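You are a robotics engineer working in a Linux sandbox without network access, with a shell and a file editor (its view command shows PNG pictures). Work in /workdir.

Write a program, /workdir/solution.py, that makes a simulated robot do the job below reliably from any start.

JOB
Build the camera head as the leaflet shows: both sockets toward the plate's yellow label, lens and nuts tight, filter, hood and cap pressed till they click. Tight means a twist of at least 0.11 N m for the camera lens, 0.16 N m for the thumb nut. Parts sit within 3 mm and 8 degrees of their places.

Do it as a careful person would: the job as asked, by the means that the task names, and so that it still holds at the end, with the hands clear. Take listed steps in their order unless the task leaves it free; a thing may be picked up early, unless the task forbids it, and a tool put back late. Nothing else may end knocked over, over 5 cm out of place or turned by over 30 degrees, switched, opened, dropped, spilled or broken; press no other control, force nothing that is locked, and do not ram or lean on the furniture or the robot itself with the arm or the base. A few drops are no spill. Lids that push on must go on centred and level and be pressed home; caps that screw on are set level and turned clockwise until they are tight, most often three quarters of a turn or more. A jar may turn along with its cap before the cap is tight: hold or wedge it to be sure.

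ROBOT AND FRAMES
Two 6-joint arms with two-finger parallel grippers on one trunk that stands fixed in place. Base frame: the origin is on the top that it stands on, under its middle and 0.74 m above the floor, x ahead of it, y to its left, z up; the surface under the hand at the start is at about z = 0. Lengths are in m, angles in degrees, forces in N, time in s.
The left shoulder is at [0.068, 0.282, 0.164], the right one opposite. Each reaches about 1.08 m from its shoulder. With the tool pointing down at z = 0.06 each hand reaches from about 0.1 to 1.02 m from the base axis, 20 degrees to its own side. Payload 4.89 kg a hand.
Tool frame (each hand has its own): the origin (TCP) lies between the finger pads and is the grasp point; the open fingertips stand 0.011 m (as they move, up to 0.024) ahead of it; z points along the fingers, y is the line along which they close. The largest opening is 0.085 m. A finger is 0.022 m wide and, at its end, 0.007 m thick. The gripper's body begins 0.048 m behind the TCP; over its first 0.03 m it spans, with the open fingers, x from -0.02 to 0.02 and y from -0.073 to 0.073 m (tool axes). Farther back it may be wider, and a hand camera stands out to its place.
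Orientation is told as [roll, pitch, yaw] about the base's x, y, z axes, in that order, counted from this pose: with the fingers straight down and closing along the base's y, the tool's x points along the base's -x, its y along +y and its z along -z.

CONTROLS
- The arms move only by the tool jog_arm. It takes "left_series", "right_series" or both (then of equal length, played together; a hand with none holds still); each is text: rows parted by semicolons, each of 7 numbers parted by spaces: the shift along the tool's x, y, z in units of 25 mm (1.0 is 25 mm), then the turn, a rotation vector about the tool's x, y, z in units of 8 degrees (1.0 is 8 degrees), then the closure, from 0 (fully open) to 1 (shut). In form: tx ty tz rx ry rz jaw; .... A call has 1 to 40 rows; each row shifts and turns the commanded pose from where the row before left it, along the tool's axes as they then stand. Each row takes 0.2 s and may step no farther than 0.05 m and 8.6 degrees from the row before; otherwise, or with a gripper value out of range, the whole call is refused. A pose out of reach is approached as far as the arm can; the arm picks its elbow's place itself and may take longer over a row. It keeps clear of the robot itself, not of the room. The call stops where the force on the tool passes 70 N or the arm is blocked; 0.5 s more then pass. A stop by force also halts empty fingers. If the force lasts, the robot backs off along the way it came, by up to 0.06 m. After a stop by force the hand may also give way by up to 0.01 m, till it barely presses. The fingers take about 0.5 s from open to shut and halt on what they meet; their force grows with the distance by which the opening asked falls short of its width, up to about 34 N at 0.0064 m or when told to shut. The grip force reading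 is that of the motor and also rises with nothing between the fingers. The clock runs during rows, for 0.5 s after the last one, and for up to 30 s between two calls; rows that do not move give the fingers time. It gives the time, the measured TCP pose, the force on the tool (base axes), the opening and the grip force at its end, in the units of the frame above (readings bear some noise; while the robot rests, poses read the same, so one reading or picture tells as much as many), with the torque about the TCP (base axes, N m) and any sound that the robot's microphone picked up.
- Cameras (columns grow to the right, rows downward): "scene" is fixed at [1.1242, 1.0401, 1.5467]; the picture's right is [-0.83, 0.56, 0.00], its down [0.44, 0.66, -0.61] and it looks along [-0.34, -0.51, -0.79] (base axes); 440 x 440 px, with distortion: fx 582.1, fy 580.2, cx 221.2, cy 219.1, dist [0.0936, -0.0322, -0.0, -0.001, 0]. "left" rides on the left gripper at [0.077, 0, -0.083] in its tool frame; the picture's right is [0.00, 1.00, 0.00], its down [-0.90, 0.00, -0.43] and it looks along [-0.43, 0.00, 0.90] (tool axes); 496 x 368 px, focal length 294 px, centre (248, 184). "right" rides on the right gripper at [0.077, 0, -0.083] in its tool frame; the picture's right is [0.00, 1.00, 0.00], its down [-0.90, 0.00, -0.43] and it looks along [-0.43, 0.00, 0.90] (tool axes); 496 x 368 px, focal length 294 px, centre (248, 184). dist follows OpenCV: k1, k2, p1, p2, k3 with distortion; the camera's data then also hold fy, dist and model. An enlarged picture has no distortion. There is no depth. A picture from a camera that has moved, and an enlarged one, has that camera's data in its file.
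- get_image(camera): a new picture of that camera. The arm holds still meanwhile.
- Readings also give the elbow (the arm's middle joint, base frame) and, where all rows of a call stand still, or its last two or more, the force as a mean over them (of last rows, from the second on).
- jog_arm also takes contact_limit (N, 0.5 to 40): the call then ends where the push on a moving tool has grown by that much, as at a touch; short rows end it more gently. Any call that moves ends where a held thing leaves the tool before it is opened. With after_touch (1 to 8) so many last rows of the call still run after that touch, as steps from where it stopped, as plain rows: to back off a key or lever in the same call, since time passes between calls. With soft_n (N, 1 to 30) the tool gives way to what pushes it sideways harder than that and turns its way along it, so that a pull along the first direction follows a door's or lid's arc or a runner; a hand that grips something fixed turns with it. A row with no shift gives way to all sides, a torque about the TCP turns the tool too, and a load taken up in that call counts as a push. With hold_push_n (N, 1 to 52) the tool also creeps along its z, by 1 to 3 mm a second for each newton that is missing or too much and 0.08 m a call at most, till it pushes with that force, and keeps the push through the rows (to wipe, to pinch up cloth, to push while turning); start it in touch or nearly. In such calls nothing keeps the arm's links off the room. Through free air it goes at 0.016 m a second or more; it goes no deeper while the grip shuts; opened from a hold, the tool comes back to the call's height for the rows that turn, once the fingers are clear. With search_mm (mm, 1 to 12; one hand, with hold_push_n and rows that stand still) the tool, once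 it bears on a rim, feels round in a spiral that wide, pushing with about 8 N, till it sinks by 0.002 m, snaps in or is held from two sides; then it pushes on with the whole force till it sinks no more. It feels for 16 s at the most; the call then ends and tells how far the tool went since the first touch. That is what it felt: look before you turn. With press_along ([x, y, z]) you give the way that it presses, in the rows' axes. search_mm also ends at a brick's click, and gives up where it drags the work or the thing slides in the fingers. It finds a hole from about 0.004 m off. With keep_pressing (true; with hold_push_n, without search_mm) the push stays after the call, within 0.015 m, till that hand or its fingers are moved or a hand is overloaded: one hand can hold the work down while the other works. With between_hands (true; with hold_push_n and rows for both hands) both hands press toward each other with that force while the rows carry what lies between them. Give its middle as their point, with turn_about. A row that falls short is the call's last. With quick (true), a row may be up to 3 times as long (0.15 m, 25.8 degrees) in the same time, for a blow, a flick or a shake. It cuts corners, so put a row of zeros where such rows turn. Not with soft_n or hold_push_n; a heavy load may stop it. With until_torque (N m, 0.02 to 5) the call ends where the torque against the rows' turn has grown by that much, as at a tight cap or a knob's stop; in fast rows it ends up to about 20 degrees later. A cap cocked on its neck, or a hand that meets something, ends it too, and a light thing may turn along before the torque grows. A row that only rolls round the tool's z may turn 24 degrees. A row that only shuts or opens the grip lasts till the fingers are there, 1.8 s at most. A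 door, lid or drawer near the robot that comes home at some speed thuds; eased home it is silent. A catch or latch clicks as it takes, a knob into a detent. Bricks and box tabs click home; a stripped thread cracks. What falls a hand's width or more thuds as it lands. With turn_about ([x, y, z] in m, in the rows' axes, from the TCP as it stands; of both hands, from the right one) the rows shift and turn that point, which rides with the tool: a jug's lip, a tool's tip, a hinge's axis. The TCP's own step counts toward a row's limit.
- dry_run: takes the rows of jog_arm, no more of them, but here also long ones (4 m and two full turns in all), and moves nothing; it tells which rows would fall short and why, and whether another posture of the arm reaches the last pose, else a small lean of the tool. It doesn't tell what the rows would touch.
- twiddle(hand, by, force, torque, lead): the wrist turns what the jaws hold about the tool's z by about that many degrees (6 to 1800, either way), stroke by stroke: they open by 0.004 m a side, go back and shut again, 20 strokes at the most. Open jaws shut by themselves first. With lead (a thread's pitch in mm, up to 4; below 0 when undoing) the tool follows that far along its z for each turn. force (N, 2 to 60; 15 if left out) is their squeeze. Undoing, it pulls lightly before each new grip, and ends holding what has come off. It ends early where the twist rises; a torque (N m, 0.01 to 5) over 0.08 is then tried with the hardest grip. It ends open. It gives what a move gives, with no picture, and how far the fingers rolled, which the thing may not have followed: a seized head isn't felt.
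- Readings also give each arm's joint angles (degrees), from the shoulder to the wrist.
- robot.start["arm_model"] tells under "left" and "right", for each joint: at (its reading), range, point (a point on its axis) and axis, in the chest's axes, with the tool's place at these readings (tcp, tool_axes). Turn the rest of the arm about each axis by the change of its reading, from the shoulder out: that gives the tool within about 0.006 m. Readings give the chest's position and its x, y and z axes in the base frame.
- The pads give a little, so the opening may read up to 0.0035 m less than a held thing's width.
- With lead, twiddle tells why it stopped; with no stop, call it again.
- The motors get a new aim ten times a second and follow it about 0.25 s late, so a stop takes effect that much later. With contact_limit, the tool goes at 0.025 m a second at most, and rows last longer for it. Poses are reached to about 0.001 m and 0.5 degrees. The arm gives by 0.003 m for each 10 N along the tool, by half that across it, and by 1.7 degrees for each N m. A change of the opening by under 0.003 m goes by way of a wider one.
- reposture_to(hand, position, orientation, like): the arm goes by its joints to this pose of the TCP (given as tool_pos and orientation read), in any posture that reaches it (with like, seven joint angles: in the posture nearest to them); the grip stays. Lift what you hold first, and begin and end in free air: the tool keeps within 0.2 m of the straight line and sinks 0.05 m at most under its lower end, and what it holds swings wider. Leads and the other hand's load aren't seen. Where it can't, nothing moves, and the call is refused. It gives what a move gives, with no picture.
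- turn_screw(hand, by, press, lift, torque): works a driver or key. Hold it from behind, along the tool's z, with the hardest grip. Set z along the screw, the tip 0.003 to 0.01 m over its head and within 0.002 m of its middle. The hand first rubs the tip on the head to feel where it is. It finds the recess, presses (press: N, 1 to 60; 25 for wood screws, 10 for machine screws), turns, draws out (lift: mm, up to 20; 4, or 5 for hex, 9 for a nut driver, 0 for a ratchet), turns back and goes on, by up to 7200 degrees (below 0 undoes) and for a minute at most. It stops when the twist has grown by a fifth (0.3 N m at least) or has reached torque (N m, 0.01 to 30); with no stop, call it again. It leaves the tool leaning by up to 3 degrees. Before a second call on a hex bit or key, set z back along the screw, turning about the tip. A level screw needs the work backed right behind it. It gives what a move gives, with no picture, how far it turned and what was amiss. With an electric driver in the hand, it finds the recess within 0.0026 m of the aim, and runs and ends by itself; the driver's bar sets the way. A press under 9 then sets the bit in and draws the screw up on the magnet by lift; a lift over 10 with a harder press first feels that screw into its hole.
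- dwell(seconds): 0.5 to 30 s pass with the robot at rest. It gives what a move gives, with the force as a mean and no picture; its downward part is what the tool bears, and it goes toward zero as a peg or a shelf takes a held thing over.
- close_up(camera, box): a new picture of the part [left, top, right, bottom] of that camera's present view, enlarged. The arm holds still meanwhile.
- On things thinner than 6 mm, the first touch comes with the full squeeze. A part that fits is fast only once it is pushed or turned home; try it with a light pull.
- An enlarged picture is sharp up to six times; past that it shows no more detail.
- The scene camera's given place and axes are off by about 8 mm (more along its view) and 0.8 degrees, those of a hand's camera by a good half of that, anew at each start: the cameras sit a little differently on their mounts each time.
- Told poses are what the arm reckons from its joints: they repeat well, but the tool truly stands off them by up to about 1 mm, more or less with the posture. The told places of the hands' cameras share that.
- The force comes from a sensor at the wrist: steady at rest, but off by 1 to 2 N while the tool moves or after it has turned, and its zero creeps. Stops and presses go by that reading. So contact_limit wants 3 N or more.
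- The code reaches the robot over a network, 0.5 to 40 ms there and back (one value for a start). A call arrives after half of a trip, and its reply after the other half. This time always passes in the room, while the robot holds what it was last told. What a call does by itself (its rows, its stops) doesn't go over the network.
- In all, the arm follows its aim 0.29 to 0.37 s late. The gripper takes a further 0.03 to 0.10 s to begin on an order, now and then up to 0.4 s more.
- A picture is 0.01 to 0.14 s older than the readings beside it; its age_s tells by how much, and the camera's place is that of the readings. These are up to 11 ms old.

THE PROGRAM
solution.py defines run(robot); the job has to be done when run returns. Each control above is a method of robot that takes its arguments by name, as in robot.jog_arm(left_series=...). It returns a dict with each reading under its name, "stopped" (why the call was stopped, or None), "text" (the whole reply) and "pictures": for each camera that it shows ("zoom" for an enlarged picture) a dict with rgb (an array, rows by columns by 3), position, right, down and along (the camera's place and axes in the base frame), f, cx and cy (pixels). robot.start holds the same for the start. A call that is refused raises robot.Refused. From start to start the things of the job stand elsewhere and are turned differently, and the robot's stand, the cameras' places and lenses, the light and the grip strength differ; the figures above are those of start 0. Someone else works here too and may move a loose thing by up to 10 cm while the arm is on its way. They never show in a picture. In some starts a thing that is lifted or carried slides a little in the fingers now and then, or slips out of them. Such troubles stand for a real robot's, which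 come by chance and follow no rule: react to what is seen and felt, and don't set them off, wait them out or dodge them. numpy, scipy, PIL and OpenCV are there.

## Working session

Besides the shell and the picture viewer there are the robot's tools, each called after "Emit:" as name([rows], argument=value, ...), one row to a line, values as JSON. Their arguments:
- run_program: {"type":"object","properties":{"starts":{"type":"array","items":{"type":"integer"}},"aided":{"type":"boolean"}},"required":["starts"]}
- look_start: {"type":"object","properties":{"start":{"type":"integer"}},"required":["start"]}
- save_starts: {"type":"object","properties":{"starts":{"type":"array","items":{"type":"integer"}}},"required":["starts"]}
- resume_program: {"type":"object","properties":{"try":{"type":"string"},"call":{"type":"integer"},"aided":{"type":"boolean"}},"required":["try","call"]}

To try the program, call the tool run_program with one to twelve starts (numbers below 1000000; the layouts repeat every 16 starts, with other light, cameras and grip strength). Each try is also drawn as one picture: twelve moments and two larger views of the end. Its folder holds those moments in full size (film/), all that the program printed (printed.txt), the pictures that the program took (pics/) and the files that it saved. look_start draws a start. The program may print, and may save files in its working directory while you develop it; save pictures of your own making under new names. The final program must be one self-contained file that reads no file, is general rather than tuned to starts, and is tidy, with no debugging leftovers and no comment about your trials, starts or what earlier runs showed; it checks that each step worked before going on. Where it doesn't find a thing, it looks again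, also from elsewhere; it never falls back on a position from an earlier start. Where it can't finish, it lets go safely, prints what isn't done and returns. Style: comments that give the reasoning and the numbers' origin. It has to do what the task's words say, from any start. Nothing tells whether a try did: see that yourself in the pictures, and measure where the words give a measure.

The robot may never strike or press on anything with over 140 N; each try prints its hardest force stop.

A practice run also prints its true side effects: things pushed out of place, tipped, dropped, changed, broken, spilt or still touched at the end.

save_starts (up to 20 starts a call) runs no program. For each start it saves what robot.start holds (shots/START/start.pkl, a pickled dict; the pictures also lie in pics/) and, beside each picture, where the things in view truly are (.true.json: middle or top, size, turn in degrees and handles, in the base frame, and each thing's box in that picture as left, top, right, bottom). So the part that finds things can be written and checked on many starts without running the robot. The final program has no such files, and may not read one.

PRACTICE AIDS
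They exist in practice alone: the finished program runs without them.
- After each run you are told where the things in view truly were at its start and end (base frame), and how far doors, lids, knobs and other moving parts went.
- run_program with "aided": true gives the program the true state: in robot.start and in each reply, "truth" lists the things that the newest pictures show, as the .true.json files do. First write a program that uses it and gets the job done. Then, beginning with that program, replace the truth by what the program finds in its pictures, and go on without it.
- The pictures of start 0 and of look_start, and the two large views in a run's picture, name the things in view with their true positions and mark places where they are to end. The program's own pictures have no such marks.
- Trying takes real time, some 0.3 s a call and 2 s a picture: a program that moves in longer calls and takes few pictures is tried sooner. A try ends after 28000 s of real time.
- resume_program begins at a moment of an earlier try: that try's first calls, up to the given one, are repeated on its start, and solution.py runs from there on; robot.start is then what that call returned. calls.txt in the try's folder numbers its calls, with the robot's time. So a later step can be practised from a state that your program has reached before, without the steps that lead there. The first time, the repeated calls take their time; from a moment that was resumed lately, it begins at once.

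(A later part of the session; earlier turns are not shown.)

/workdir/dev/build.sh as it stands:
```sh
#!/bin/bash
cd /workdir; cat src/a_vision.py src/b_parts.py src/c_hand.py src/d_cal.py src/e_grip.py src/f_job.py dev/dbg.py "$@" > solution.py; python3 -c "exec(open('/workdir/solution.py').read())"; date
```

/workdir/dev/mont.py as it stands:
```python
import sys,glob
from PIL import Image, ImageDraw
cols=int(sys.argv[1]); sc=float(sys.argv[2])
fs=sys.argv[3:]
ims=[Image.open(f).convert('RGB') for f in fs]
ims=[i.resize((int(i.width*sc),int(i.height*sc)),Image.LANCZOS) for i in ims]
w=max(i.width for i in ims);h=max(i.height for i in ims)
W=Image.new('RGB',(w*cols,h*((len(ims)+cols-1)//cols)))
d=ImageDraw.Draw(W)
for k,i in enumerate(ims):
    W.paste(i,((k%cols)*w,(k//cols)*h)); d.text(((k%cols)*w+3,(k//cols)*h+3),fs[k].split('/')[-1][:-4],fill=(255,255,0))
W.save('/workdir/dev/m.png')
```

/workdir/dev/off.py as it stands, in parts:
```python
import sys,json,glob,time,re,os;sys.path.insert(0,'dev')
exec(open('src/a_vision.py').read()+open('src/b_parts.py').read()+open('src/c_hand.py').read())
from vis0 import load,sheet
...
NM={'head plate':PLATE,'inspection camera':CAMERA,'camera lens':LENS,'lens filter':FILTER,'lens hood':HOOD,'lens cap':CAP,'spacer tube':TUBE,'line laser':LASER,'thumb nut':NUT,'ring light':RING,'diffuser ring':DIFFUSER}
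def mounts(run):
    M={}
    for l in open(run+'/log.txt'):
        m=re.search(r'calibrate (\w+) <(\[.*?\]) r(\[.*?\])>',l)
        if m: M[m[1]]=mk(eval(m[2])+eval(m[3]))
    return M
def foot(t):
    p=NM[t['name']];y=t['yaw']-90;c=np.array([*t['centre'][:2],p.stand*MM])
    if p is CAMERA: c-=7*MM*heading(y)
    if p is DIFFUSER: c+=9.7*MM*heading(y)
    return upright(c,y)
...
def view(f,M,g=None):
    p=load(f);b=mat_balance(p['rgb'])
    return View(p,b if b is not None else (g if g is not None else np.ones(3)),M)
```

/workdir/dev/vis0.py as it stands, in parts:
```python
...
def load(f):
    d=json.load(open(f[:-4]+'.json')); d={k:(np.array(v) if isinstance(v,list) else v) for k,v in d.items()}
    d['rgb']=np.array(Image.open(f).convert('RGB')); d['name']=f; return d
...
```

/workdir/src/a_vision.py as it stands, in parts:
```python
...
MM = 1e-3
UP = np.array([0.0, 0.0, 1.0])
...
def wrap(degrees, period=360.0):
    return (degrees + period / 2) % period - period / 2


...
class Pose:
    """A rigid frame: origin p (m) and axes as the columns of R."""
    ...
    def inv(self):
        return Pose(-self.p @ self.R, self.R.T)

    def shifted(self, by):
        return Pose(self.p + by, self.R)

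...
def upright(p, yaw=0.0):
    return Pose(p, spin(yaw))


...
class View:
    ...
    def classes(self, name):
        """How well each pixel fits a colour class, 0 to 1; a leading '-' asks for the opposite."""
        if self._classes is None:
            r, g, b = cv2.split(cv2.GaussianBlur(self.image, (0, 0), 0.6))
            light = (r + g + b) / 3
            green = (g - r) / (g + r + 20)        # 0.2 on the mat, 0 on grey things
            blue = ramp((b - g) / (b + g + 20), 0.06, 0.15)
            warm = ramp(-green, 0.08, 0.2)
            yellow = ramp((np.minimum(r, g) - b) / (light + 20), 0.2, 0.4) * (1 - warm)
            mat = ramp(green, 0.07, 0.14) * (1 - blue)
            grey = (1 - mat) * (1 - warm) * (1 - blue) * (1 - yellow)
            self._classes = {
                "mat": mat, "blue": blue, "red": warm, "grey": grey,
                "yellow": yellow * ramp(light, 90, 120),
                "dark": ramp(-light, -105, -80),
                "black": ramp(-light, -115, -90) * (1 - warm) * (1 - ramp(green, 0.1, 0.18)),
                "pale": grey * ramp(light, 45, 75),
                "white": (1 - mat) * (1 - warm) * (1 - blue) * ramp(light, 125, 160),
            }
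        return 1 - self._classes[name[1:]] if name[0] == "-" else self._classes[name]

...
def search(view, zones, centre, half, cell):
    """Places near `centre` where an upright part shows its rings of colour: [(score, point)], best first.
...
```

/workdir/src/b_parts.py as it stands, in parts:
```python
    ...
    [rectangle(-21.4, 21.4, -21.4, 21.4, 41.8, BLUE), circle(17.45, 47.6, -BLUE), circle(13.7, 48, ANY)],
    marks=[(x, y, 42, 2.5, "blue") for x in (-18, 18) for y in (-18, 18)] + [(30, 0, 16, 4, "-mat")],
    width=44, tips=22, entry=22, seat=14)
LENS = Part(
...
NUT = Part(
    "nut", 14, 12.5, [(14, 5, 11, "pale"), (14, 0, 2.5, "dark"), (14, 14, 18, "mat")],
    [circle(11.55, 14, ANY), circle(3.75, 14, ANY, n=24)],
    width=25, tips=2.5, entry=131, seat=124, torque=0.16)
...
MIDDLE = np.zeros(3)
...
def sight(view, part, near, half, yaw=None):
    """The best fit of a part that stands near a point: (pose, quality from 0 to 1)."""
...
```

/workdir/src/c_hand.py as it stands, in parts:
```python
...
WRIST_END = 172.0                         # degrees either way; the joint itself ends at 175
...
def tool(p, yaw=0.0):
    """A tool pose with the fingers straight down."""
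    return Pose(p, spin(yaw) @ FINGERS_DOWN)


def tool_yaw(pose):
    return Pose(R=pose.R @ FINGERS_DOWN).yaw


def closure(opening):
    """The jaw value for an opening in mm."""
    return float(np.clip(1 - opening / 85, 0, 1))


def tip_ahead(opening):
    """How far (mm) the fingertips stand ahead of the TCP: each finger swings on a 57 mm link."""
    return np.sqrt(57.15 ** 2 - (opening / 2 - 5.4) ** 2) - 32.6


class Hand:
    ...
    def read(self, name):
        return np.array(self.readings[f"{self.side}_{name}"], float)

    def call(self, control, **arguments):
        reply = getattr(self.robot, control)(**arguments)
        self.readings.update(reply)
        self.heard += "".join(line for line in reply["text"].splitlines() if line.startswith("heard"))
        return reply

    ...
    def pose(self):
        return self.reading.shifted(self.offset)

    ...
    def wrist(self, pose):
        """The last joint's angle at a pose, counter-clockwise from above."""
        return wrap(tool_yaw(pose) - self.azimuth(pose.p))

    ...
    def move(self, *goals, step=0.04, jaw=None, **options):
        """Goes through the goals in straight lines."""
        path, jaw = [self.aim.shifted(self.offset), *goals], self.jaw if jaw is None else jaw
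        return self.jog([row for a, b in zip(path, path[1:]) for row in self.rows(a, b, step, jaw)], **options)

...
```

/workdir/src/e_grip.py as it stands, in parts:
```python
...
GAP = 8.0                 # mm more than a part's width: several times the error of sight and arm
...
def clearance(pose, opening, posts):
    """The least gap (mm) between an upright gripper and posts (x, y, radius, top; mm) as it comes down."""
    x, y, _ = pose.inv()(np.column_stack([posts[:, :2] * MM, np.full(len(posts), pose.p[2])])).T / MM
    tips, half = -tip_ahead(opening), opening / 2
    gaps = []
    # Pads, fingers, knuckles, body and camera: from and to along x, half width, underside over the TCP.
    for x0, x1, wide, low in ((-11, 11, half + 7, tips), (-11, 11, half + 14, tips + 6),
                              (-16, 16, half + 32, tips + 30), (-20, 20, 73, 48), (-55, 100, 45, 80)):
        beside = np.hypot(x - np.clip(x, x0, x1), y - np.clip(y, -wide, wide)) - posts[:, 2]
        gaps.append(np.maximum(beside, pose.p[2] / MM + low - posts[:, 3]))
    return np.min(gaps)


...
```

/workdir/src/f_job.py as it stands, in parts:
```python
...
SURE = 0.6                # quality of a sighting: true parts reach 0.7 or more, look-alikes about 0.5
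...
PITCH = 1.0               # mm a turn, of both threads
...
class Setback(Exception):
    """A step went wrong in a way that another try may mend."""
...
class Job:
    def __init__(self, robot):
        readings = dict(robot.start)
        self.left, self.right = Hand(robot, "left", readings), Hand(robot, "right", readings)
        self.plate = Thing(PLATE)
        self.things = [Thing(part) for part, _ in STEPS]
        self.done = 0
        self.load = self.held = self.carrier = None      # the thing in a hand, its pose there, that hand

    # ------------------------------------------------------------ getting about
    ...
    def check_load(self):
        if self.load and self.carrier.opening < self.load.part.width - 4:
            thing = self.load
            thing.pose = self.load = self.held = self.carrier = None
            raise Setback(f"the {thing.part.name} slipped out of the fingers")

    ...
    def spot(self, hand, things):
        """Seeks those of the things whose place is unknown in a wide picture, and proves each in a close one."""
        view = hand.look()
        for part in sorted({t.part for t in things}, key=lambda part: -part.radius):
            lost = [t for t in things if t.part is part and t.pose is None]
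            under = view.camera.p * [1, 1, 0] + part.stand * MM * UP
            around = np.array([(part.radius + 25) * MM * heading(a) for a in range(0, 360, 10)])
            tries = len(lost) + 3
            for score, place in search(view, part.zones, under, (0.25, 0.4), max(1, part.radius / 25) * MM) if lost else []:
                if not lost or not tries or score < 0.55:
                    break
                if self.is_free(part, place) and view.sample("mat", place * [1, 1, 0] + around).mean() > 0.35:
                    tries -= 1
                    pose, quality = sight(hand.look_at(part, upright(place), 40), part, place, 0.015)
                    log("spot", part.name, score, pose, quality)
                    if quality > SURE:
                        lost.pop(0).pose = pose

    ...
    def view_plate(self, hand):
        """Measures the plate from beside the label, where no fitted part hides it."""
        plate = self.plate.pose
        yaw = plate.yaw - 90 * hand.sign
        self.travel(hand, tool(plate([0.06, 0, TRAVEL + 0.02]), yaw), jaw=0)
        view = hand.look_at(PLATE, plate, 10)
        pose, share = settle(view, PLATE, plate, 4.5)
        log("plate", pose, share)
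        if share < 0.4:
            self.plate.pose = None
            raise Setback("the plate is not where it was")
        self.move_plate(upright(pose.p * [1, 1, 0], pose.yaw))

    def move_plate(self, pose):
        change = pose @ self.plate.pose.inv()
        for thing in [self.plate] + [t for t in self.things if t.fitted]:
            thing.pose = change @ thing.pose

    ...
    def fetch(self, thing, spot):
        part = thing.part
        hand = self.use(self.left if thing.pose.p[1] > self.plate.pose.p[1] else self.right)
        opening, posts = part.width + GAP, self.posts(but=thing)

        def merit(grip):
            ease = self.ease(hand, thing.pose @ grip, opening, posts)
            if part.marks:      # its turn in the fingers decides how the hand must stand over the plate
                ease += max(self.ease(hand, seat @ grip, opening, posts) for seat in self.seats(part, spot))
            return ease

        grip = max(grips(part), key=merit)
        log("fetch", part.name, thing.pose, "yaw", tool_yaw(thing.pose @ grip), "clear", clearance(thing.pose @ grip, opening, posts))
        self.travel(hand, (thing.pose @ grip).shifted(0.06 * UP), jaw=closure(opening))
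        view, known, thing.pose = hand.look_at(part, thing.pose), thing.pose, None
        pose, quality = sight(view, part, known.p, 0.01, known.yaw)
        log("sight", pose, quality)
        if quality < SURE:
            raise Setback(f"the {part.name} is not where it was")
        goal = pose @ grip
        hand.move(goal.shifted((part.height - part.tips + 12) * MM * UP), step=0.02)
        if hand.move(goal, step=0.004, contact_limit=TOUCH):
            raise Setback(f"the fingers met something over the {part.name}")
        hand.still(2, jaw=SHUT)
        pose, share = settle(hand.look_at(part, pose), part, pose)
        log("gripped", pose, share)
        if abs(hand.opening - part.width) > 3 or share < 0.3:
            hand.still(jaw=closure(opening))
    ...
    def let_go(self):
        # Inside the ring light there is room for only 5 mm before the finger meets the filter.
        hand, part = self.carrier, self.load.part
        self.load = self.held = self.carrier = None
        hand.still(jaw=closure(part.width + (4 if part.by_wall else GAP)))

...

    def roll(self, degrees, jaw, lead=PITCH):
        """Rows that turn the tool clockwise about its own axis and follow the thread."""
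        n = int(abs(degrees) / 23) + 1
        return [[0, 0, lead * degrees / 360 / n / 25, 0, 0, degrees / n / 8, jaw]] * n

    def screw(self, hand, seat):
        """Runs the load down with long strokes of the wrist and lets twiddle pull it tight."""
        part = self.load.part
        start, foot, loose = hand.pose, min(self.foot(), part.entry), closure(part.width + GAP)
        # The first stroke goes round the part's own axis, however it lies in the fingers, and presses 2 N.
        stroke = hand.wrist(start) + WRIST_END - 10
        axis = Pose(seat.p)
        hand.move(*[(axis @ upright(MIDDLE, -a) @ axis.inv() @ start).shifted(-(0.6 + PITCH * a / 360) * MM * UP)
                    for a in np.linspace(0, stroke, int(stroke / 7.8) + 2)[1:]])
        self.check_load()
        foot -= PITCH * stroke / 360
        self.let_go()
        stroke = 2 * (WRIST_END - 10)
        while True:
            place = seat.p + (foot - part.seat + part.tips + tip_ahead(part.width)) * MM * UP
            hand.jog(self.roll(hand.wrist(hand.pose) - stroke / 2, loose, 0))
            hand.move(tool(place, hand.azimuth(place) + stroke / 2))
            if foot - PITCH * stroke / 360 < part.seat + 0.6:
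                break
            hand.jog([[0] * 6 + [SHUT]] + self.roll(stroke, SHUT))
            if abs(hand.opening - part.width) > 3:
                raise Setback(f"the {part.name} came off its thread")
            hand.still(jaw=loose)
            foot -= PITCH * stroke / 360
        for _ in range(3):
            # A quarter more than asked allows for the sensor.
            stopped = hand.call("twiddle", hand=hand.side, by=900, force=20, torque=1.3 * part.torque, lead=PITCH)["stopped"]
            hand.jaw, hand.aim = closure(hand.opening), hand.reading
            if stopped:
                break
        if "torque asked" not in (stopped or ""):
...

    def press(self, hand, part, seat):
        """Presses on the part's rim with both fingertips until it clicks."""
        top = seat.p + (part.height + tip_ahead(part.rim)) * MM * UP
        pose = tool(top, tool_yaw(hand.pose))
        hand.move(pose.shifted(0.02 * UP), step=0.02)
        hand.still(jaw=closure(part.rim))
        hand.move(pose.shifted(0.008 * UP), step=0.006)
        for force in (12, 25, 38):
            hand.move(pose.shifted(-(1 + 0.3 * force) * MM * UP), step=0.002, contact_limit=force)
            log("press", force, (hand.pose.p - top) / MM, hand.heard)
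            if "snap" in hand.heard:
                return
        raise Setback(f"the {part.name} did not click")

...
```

```bash
cd /workdir && ls runs/019_start0/pics | grep png | tr '\n' ' ' | cut -c1-900; python3 dev/mont.py 3 1 $(ls runs/019_start0/pics/*.png | sed -n '/_zoom/p' | tail -8 | head -8) 
```

```text
000_left.png 000_right.png 000_scene.png 003_right.png 004_zoom.png 008_zoom.png 010_zoom.png 013_zoom.png 015_zoom.png 020_zoom.png 023_zoom.png 026_zoom.png 028_zoom.png 031_right.png 032_zoom.png 033_zoom.png 034_zoom.png 035_zoom.png 036_zoom.png 037_zoom.png 038_zoom.png 039_zoom.png 040_zoom.png 041_zoom.png 042_zoom.png 043_zoom.png 044_zoom.png 045_zoom.png 046_zoom.png 047_left.png 048_zoom.png 049_zoom.png 050_zoom.png 051_zoom.png 052_zoom.png 053_zoom.png 054_zoom.png 057_zoom.png 062_zoom.png 065_zoom.png 067_zoom.png 071_zoom.png 073_zoom.png 075_zoom.png 077_zoom.png 084_zoom.png 085_zoom.png 089_right.png 091_left.png 093_right.png 097_left.png 101_right.png 105_left.png 108_right.png 112_left.png 
```

View /workdir/dev/m.png

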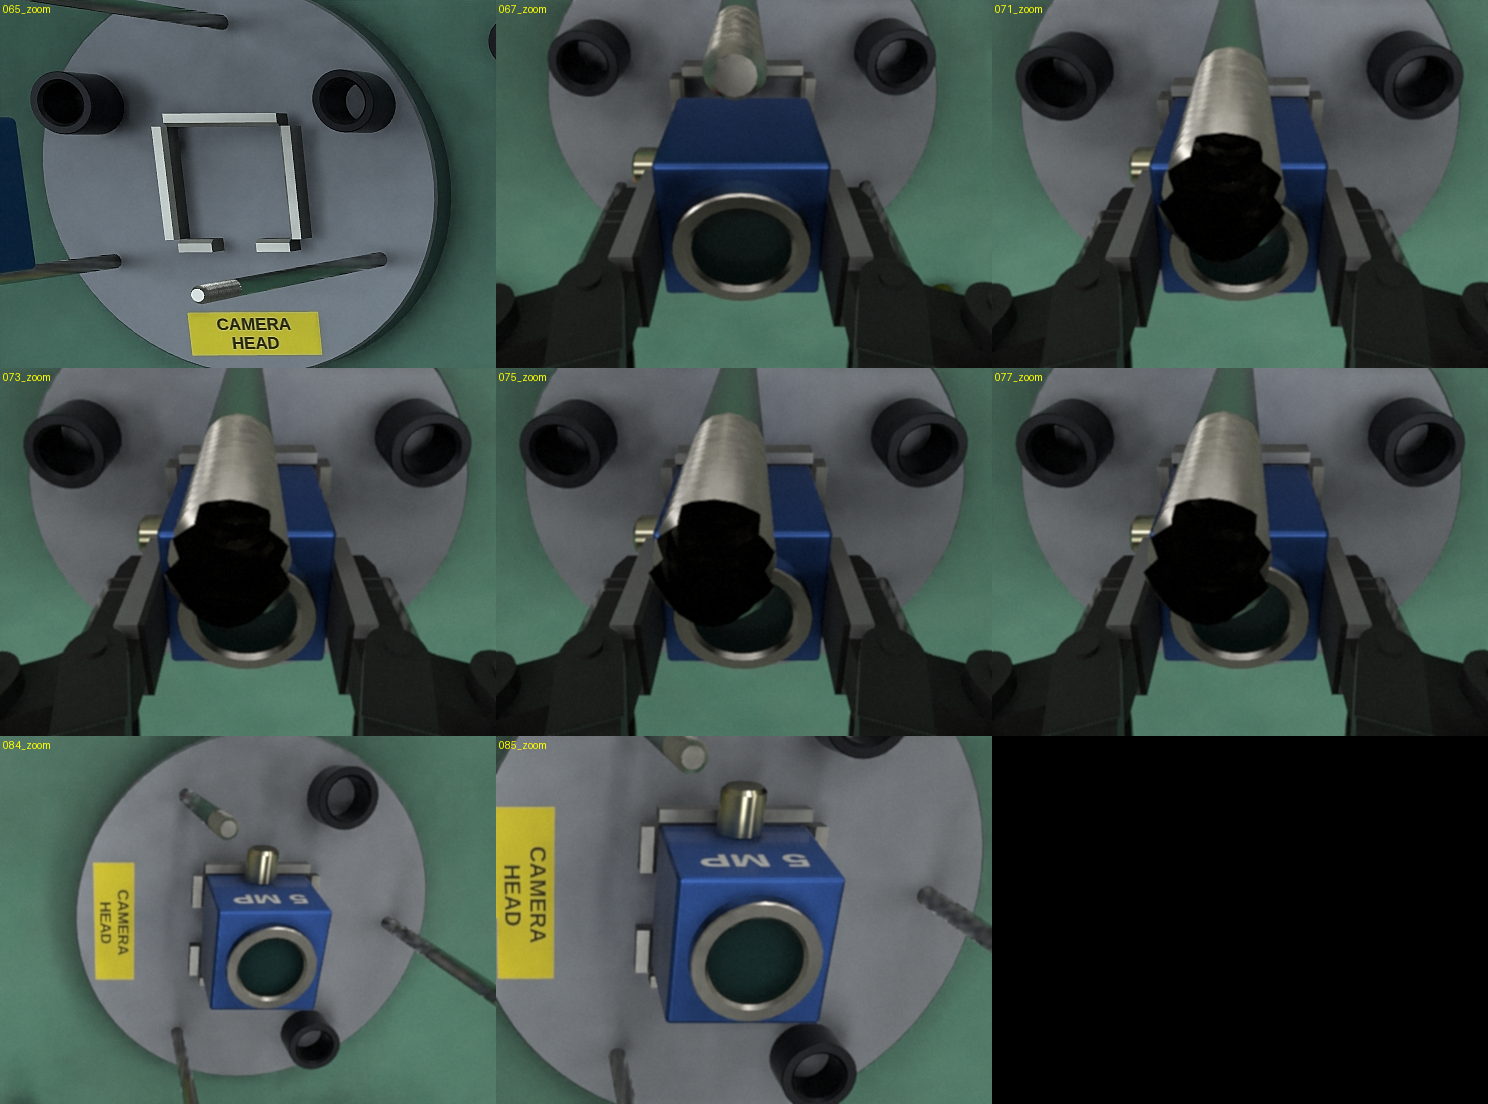

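View /workdir/runs/019_start2/film.png

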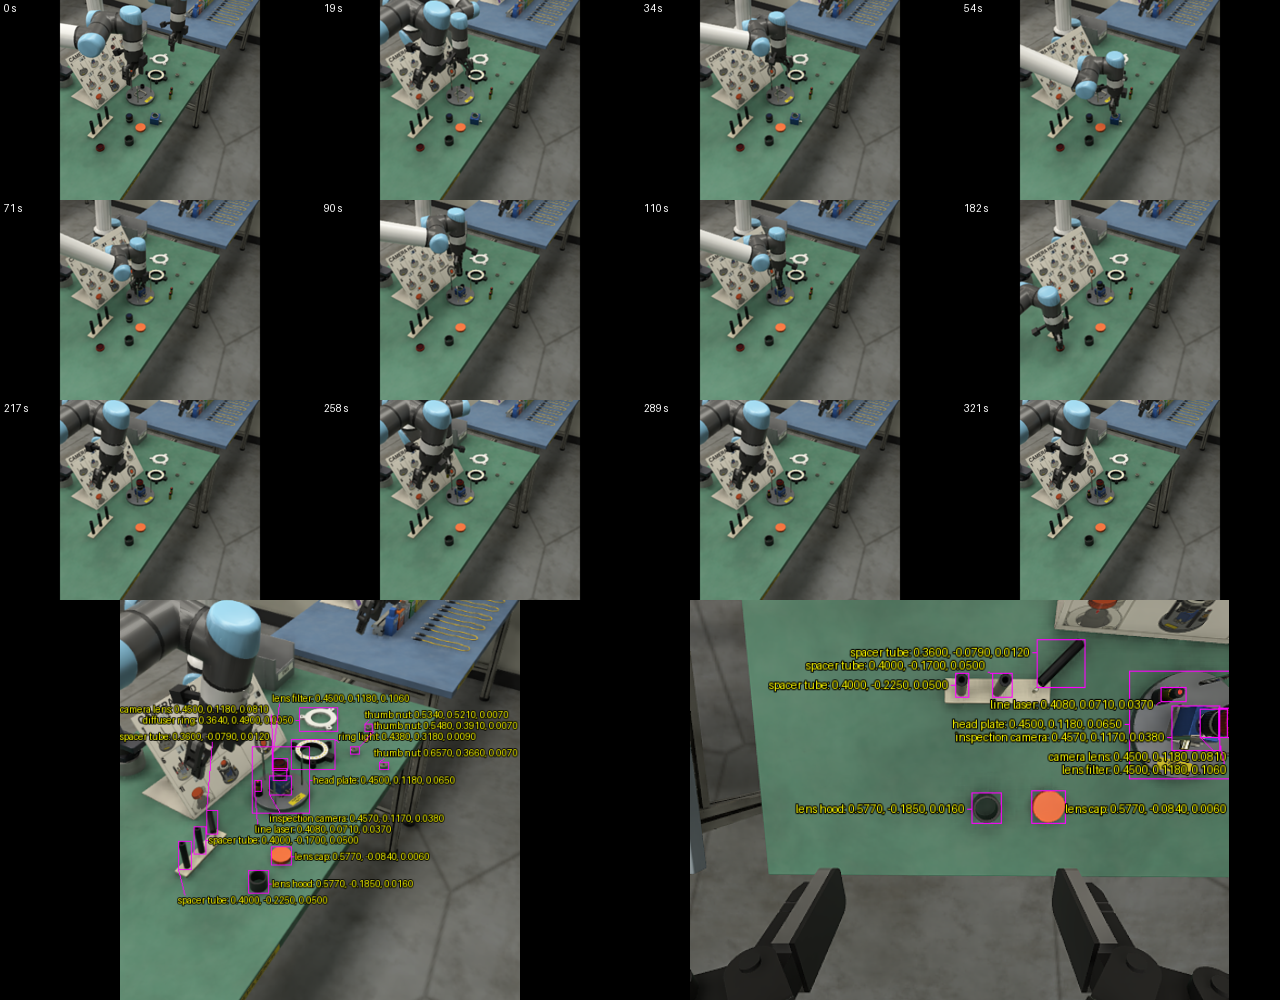

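```bash
cd /workdir && python3 dev/mont.py 3 1 $(ls runs/019_start2/pics/*_right.png | tail -4) $(ls runs/015_start5/pics/*_left.png | sed -n 2p) $(ls runs/019_start0/pics/*_right.png | sed -n 3p)
```

```text
(no output)
```

View /workdir/dev/m.png

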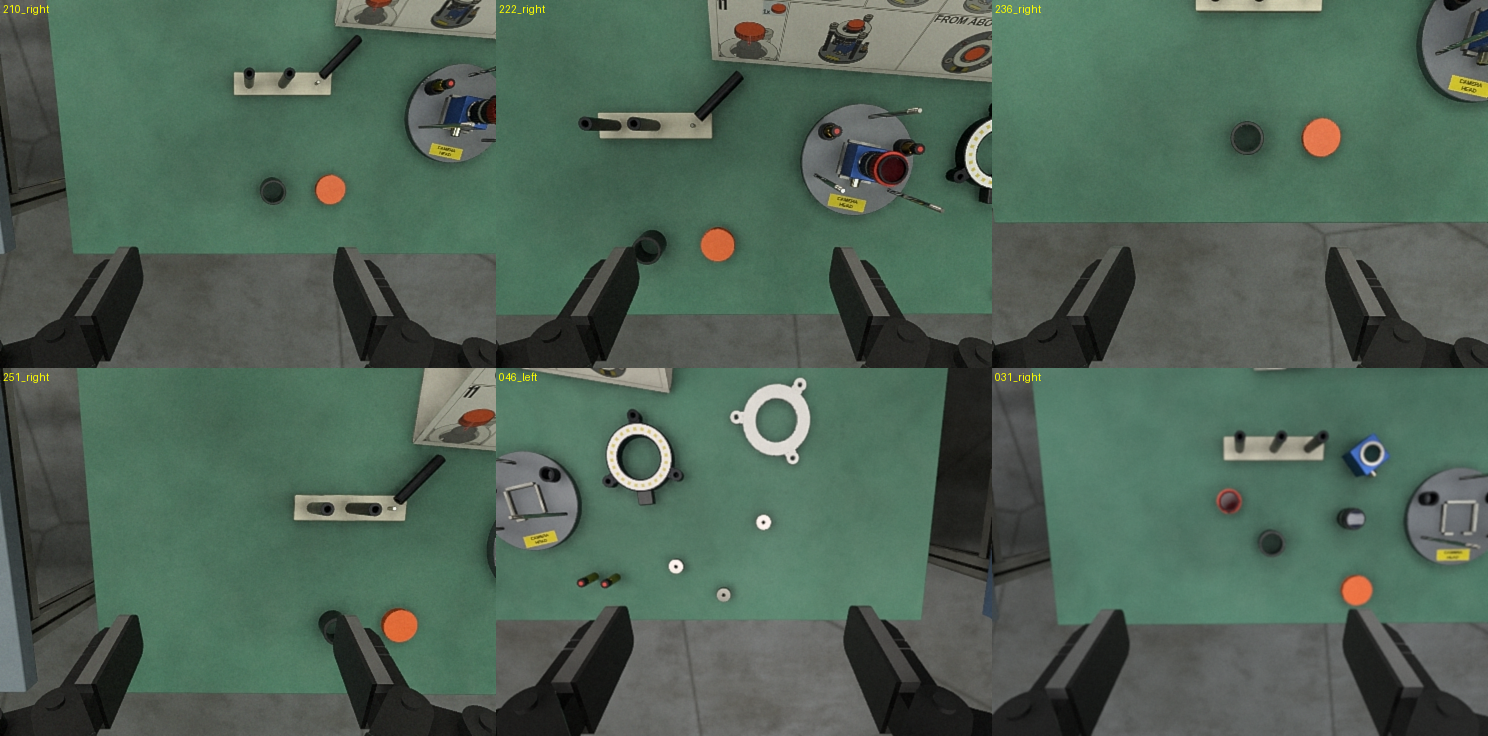

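```bash
cd /workdir && python3 - <<'EOF'
s=open('src/a_vision.py').read()
s=s.replace('''"mat": mat, "blue": blue, "red": warm, "grey": grey,''','''"mat": mat, "blue": blue, "red": warm, "grey": grey, "metal": (1 - mat) * (1 - blue),''')
open('src/a_vision.py','w').write(s)
s=open('src/b_parts.py').read()
s=s.replace('''    marks=[(x, y, 42, 2.5, "blue") for x in (-18, 18) for y in (-18, 18)] + [(30, 0, 16, 4, "-mat")],
''','''    # The socket's side shows no mat, and shows metal unless the blue housing hides it.
    marks=([(x, y, 42, 2.5, "blue") for x in (-18, 18) for y in (-18, 18)]
           + [(30, 0, 16, 3, "-mat"), (30, 0, 16, 3, "metal"), (30, 0, 16, 3, "metal")]),
''')
s=s.replace('''[(14, 5, 11, "pale"), (14, 0, 2.5, "dark"), (14, 14, 18, "mat")]''','''[(14, 4, 10, "-mat"), (14, 5, 10, "-dark"), (14, 0, 10, "-red"), (14, 15, 20, "mat"), (0, 15, 20, "mat")]''')
open('src/b_parts.py','w').write(s)
EOF
cat > dev/det3.py <<'EOF'
exec(open('dev/off.py').read())
def log(*a): pass
for run in sorted(glob.glob('runs/01[3459]_*')):
    M=mounts(run);s=run.split('start')[1]
    T=json.load(open(f'shots/{s}/pics/000_scene.true.json'))['things']
    for side,nm in (('left','thumb nut'),('right','thumb nut'),('right','inspection camera')):
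        fs=sorted(glob.glob(f'{run}/pics/*_{side}.png'))
        f=fs[-1] if run[5:8] in('013','014') else [f for f in fs if int(os.path.basename(f)[:3])>20][0]
        v=view(f,M[side]);part=NM[nm]
        c=search(v,part.zones,v.camera.p*[1,1,0],(.25,.4),1*MM)
        tr=[round(sc,2) for sc,p in c if min(np.linalg.norm((foot(t).p-p)[:2]) for t in T if t['name']==nm)<.008]
        fa=[(round(sc,2),p[:2].round(2).tolist()) for sc,p in c if min(np.linalg.norm((foot(t).p-p)[:2]) for t in T if t['name']==nm)>=.008]
        if part is NUT: print(run,side,tr,fa[:3])
        else:
            P=foot([t for t in T if t['name']==nm][0]); n=int(os.path.basename(f)[:3])
            z=view(f'{run}/pics/{n+1:03d}_zoom.png',M[side]); pose,q=sight(z,part,P.p,.012)
            print('   camera',q, pose and round(wrap(pose.yaw-P.yaw)))
EOF
python3 dev/det3.py
```

```text
runs/013_start5 left [0.99, 0.99, 0.99] [(0.87, [0.42, 0.51]), (0.87, [0.36, 0.42]), (0.84, [0.31, 0.52])]
runs/013_start5 right [] [(0.79, [0.41, -0.1]), (0.79, [0.4, 0.23]), (0.79, [0.42, 0.22])]
   camera 0.9477509700487928 0
runs/014_start0 left [1.0, 1.0, 0.99] [(0.87, [0.42, 0.44]), (0.86, [0.44, 0.55]), (0.84, [0.34, 0.51])]
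runs/014_start0 right [] [(0.86, [0.41, -0.0]), (0.85, [0.41, -0.04]), (0.85, [0.39, -0.02])]
   camera 0.9524745702144024 1
runs/014_start12 left [1.0, 0.99, 0.99] [(0.87, [0.5, 0.42]), (0.86, [0.4, 0.47]), (0.86, [0.49, 0.53])]
runs/014_start12 right [] [(0.84, [0.49, -0.17]), (0.8, [0.41, -0.1]), (0.79, [0.48, 0.23])]
   camera 0.9103447605662727 0
runs/014_start6 left [0.99, 0.99, 0.99] [(0.87, [0.52, 0.45]), (0.86, [0.43, 0.5]), (0.85, [0.52, 0.56])]
runs/014_start6 right [] [(0.81, [0.52, -0.19]), (0.79, [0.47, 0.19]), (0.79, [0.41, -0.24])]
   camera 0.9547535189305459 0
runs/014_start9 left [0.99, 0.99, 0.98] [(0.87, [0.52, 0.45]), (0.86, [0.42, 0.49]), (0.85, [0.5, 0.56])]
runs/014_start9 right [] [(0.81, [0.33, 0.02]), (0.79, [0.41, -0.24]), (0.79, [0.41, -0.1])]
   camera 0.9540975590767973 0
runs/015_start2 left [1.0, 0.99, 0.99] [(0.87, [0.42, 0.46]), (0.85, [0.38, 0.56]), (0.85, [0.32, 0.47])]
runs/015_start2 right [] [(0.82, [0.61, 0.02]), (0.81, [0.3, -0.08]), (0.79, [0.41, -0.24])]
   camera 0.8691854039156998 1
runs/015_start5 left [0.99, 0.99, 0.98] [(0.87, [0.42, 0.51]), (0.86, [0.36, 0.42]), (0.84, [0.31, 0.52])]
runs/015_start5 right [] [(0.8, [0.41, -0.24]), (0.79, [0.41, -0.1]), (0.77, [0.41, 0.15])]
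   camera 0.8992027683883496 0
runs/019_start0 left [1.0, 1.0, 0.99] [(0.87, [0.42, 0.44]), (0.86, [0.44, 0.55]), (0.84, [0.34, 0.51])]
runs/019_start0 right [] [(0.83, [0.39, -0.02]), (0.83, [0.41, 0.0]), (0.8, [0.43, -0.02])]
   camera 0.9190369795760602 0
runs/019_start2 left [1.0, 0.99, 0.99] [(0.87, [0.42, 0.46]), (0.85, [0.38, 0.56]), (0.85, [0.31, 0.47])]
runs/019_start2 right [] [(0.82, [0.61, 0.02]), (0.81, [0.31, -0.08]), (0.79, [0.41, -0.24])]
   camera 0.871561973761282 1
```

```bash
cd /workdir && python3 - <<'EOF'
s=open('src/b_parts.py').read()
s=s.replace('''[(14, 4, 10, "-mat"), (14, 5, 10, "-dark"), (14, 0, 10, "-red"), (14, 15, 20, "mat"), (0, 15, 20, "mat")]''','''[(14, 4, 10, "-mat"), (14, 5, 10, "-dark"), (14, 15, 20, "mat")]''')
open('src/b_parts.py','w').write(s)
s=open('src/e_grip.py').read()
s=s.replace('''    # Pads, fingers, knuckles, body and camera: from and to along x, half width, underside over the TCP.''','''    # Pads, fingers, knuckles, body, camera and its view: from and to along x, half width, underside over the TCP.''')
s=s.replace('''(-20, 20, 73, 48), (-55, 100, 45, 80)):''','''(-20, 20, 73, 48), (-55, 100, 45, 80), (40, 90, 12, 70)):''')
open('src/e_grip.py','w').write(s)
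s=open('src/f_job.py').read()
s=s.replace('''            tries = len(lost) + 3
''','''            tries = len(lost) + 1
''')
s=s.replace('''        self.move_plate(upright(pose.p * [1, 1, 0], pose.yaw))
''','''        self.move_plate(upright(pose.p * [1, 1, 0], pose.yaw))
        self.surveyor = hand
''')
s=s.replace('''        self.done = 0
''','''        self.done = 0
        self.surveyor = None                             # the hand that measured the plate last
''')
s=s.replace('''        opening, posts = part.width + GAP, self.posts(but=thing)
''','''        if hand is not self.surveyor:       # the two arms' frames differ by up to 1 mm, more than some seats allow
            self.view_plate(hand)
        opening, posts = part.width + GAP, self.posts(but=thing)
''')
s=s.replace('''        pose, quality = sight(view, part, known.p, 0.01, known.yaw)
        log("sight", pose, quality)
        if quality < SURE:
            raise Setback(f"the {part.name} is not where it was")
''','''        pose, quality = sight(view, part, known.p, 0.01, known.yaw if part.by_wall else None)
        log("sight", pose, quality)
        if quality < SURE:
            raise Setback(f"the {part.name} is not where it was")
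        if abs(wrap(pose.yaw - known.yaw)) > 10:
            thing.pose = pose
            return self.fetch(thing, spot)
''')
a=s.index('    def roll('); b=s.index('    def press(')
s=s[:a]+'''    def screw(self, hand, seat):
        """Catches the thread with one long stroke of the wrist and lets twiddle run it down and pull it tight."""
        part, start = self.load.part, hand.aim.shifted(hand.offset)
        # That stroke goes round the part's own axis, however it lies in the fingers, and presses 2 N.
        stroke = hand.wrist(start) + WRIST_END - 10
        axis = Pose(seat.p)
        hand.move(*[(axis @ upright(MIDDLE, -a) @ axis.inv() @ start).shifted(-(0.6 + PITCH * a / 360) * MM * UP)
                    for a in np.linspace(0, stroke, int(stroke / 7.8) + 2)[1:]])
        self.check_load()
        foot = min(self.foot(), part.entry - 1)
        self.let_go()
        place = seat.p + (foot - part.seat + part.tips + tip_ahead(part.width)) * MM * UP
        hand.move(tool(place, tool_yaw(hand.pose)))
        for _ in range(3):
            # A third more than asked allows for the sensor.
            stopped = hand.call("twiddle", hand=hand.side, by=1200, force=20, torque=1.33 * part.torque, lead=PITCH)["stopped"]
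            hand.jaw, hand.aim = closure(hand.opening), hand.reading
            if stopped:
                break
        if "torque asked" not in (stopped or ""):
            raise Setback(f"the {part.name} did not come tight: {stopped}")

'''+s[b:]
open('src/f_job.py','w').write(s)
EOF
dev/build.sh
```

```text
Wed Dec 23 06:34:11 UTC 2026
```

Emit:
run_program(starts=[0,3,6,9])

```text
start 0: the program ran to its end; ended at 385 s after 213 calls; force stops 0; side effects: none; picture: runs/020_start0/film.png
truly, at the start (base frame, m): head plate middle [0.511, 0.132, 0.065], turned 91.0 degrees; inspection camera middle [0.42, -0.025, 0.024], turned 128.0 degrees; line laser middle [0.624, 0.244, 0.023], turned 63.0 degrees; line laser middle [0.562, 0.301, 0.023], turned 67.0 degrees; spacer tube middle [0.4, -0.225, 0.05], turned 90.0 degrees; spacer tube middle [0.4, -0.17, 0.05], turned 90.0 degrees; spacer tube middle [0.4, -0.115, 0.05], turned 90.0 degrees; ring light middle [0.42, 0.299, 0.009], turned 94.0 degrees; diffuser ring middle [0.388, 0.503, 0.005], turned 79.0 degrees; camera lens middle [0.512, -0.047, 0.023], turned 58.0 degrees; lens filter middle [0.483, -0.242, 0.008], turned 69.0 degrees; lens hood middle [0.551, -0.174, 0.016], turned 107.0 degrees; lens cap middle [0.635, -0.024, 0.006], turned 68.0 degrees; thumb nut middle [0.642, 0.349, 0.007], turned 65.0 degrees; thumb nut middle [0.504, 0.46, 0.007], turned 110.0 degrees; thumb nut middle [0.578, 0.416, 0.007], turned 79.0 degrees
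truly, at the end (base frame, m): head plate middle [0.509, 0.132, 0.065], turned 87.0 degrees; inspection camera middle [0.516, 0.132, 0.038], turned 88.0 degrees; line laser middle [0.625, 0.244, 0.023], turned -84.0 degrees; line laser middle [0.481, 0.189, 0.037], turned 73.0 degrees; spacer tube middle [0.4, -0.225, 0.05], turned 90.0 degrees; spacer tube middle [0.4, -0.17, 0.05], turned 90.0 degrees; spacer tube middle [0.4, -0.115, 0.05], turned 90.0 degrees; ring light middle [0.42, 0.299, 0.009], turned 94.0 degrees; diffuser ring middle [0.388, 0.503, 0.005], turned 79.0 degrees; camera lens middle [0.509, 0.133, 0.081], turned -178.0 degrees; lens filter middle [0.509, 0.133, 0.106], turned 75.0 degrees; lens hood middle [0.551, -0.174, 0.016], turned 107.0 degrees; lens cap middle [0.635, -0.024, 0.006], turned 68.0 degrees; thumb nut middle [0.642, 0.349, 0.007], turned 65.0 degrees; thumb nut middle [0.504, 0.46, 0.007], turned 110.0 degrees; thumb nut middle [0.578, 0.416, 0.007], turned 79.0 degrees
Step 1: the camera does not go onto its seat.
Step 5: the plate is not where it was.
Step 5: the plate is not where it was.
Gave up: the plate is not where it was. Not fitted: laser, spacer, spacer, spacer, ring light, diffuser, nut, nut, nut, hood, cap.

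start 3: the program ran to its end; ended at 1027 s after 356 calls; force stops 0; side effects: none; picture: runs/020_start3/film.png
truly, at the start (base frame, m): head plate middle [0.49, 0.109, 0.065], turned 114.0 degrees; inspection camera middle [0.465, -0.054, 0.024], turned 98.0 degrees; line laser middle [0.634, 0.258, 0.023], turned 88.0 degrees; line laser middle [0.652, 0.218, 0.023], turned 54.0 degrees; spacer tube middle [0.4, -0.225, 0.05], turned 90.0 degrees; spacer tube middle [0.4, -0.17, 0.05], turned 90.0 degrees; spacer tube middle [0.4, -0.115, 0.05], turned 90.0 degrees; ring light middle [0.471, 0.307, 0.009], turned 80.0 degrees; diffuser ring middle [0.473, 0.509, 0.005], turned 87.0 degrees; camera lens middle [0.508, -0.14, 0.023], turned 74.0 degrees; lens filter middle [0.527, -0.268, 0.008], turned 106.0 degrees; lens hood middle [0.597, -0.205, 0.016], turned 117.0 degrees; lens cap middle [0.557, -0.058, 0.006], turned 68.0 degrees; thumb nut middle [0.656, 0.362, 0.007], turned 104.0 degrees; thumb nut middle [0.594, 0.373, 0.007], turned 76.0 degrees; thumb nut middle [0.603, 0.514, 0.007], turned 68.0 degrees
truly, at the end (base frame, m): head plate middle [0.489, 0.109, 0.065], turned 112.0 degrees; inspection camera middle [0.496, 0.111, 0.038], turned 112.0 degrees; line laser middle [0.44, 0.148, 0.037], turned -75.0 degrees; line laser middle [0.48, 0.046, 0.037], turned 16.0 degrees; spacer tube middle [0.431, 0.085, 0.055], turned 72.0 degrees; spacer tube middle [0.539, 0.07, 0.055], turned 115.0 degrees; spacer tube middle [0.499, 0.172, 0.055], turned 107.0 degrees; ring light middle [0.49, 0.109, 0.106], turned 112.0 degrees; diffuser ring middle [0.491, 0.118, 0.119], turned -8.0 degrees; camera lens middle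 [0.49, 0.109, 0.081], turned -170.0 degrees; lens filter middle [0.49, 0.109, 0.106], turned 166.0 degrees; lens hood middle [0.49, 0.109, 0.126], turned 119.0 degrees; lens cap middle [0.49, 0.109, 0.14], turned 109.0 degrees; thumb nut middle [0.499, 0.171, 0.131], turned 2.0 degrees; thumb nut middle [0.539, 0.07, 0.131], turned -31.0 degrees; thumb nut middle [0.431, 0.086, 0.131], turned -45.0 degrees
The camera head is built.

start 6: the program ran to its end; ended at 1065 s after 400 calls; force stops 0; side effects: none; picture: runs/020_start6/film.png
truly, at the start (base frame, m): head plate middle [0.53, 0.095, 0.065], turned 72.0 degrees; inspection camera middle [0.463, -0.064, 0.024], turned 130.0 degrees; line laser middle [0.582, 0.233, 0.023], turned 87.0 degrees; line laser middle [0.496, 0.375, 0.023], turned 123.0 degrees; spacer tube middle [0.4, -0.225, 0.05], turned 90.0 degrees; spacer tube middle [0.4, -0.17, 0.05], turned 90.0 degrees; spacer tube middle [0.4, -0.115, 0.05], turned 90.0 degrees; ring light middle [0.417, 0.279, 0.009], turned 92.0 degrees; diffuser ring middle [0.482, 0.504, 0.005], turned 92.0 degrees; camera lens middle [0.525, -0.184, 0.023], turned 76.0 degrees; lens filter middle [0.563, -0.277, 0.008], turned 54.0 degrees; lens hood middle [0.643, -0.219, 0.016], turned 72.0 degrees; lens cap middle [0.593, -0.087, 0.006], turned 98.0 degrees; thumb nut middle [0.645, 0.332, 0.007], turned 83.0 degrees; thumb nut middle [0.6, 0.425, 0.007], turned 117.0 degrees; thumb nut middle [0.547, 0.335, 0.007], turned 106.0 degrees
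truly, at the end (base frame, m): head plate middle [0.529, 0.094, 0.065], turned 67.0 degrees; inspection camera middle [0.536, 0.091, 0.038], turned 68.0 degrees; line laser middle [0.48, 0.056, 0.037], turned 140.0 degrees; line laser middle [0.521, 0.157, 0.037], turned -59.0 degrees; spacer tube middle [0.538, 0.032, 0.055], turned 113.0 degrees; spacer tube middle [0.472, 0.118, 0.055], turned 120.0 degrees; spacer tube middle [0.58, 0.133, 0.055], turned 102.0 degrees; ring light middle [0.531, 0.094, 0.106], turned 67.0 degrees; diffuser ring middle [0.521, 0.099, 0.119], turned 67.0 degrees; camera lens middle [0.53, 0.094, 0.081], turned -138.0 degrees; lens filter middle [0.53, 0.094, 0.106], turned 111.0 degrees; lens hood middle [0.53, 0.094, 0.126], turned 130.0 degrees; lens cap middle [0.53, 0.094, 0.14], turned 173.0 degrees; thumb nut middle [0.471, 0.119, 0.131], turned 24.0 degrees; thumb nut middle [0.579, 0.133, 0.131], turned 60.0 degrees; thumb nut middle [0.537, 0.032, 0.131], turned 50.0 degrees
Step 5: the laser slipped out of the fingers.
Step 7: the spacer slipped out of the fingers.
Step 15: the plate is not where it was.
The camera head is built.

start 9: the program ran to its end; ended at 989 s after 353 calls; force stops 0; side effects: none; picture: runs/020_start9/film.png
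truly, at the start (base frame, m): head plate middle [0.463, 0.076, 0.065], turned 100.0 degrees; inspection camera middle [0.473, -0.081, 0.024], turned 122.0 degrees; line laser middle [0.582, 0.209, 0.023], turned 87.0 degrees; line laser middle [0.636, 0.234, 0.023], turned 75.0 degrees; spacer tube middle [0.4, -0.225, 0.05], turned 90.0 degrees; spacer tube middle [0.4, -0.17, 0.05], turned 90.0 degrees; spacer tube middle [0.4, -0.115, 0.05], turned 90.0 degrees; ring light middle [0.465, 0.288, 0.009], turned 107.0 degrees; diffuser ring middle [0.47, 0.498, 0.005], turned 101.0 degrees; camera lens middle [0.455, -0.189, 0.023], turned 82.0 degrees; lens filter middle [0.538, -0.27, 0.008], turned 93.0 degrees; lens hood middle [0.646, -0.225, 0.016], turned 117.0 degrees; lens cap middle [0.577, -0.124, 0.006], turned 101.0 degrees; thumb nut middle [0.625, 0.284, 0.007], turned 98.0 degrees; thumb nut middle [0.612, 0.43, 0.007], turned 110.0 degrees; thumb nut middle [0.654, 0.477, 0.007], turned 90.0 degrees
truly, at the end (base frame, m): head plate middle [0.462, 0.078, 0.065], turned 95.0 degrees; inspection camera middle [0.468, 0.079, 0.038], turned 96.0 degrees; line laser middle [0.425, 0.129, 0.037], turned 101.0 degrees; line laser middle [0.435, 0.021, 0.037], turned 30.0 degrees; spacer tube middle [0.399, 0.072, 0.055], turned 165.0 degrees; spacer tube middle [0.499, 0.026, 0.055], turned 106.0 degrees; spacer tube middle [0.488, 0.135, 0.055], turned 106.0 degrees; ring light middle [0.463, 0.078, 0.106], turned 95.0 degrees; diffuser ring middle [0.452, 0.077, 0.119], turned 95.0 degrees; camera lens middle [0.462, 0.078, 0.081], turned -91.0 degrees; lens filter middle [0.462, 0.078, 0.106], turned 136.0 degrees; lens hood middle [0.462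, 0.078, 0.126], turned 122.0 degrees; lens cap middle [0.462, 0.078, 0.14], turned 147.0 degrees; thumb nut middle [0.399, 0.072, 0.131], turned 11.0 degrees; thumb nut middle [0.498, 0.026, 0.131], turned 16.0 degrees; thumb nut middle [0.488, 0.135, 0.131], turned -6.0 degrees
The camera head is built.
```

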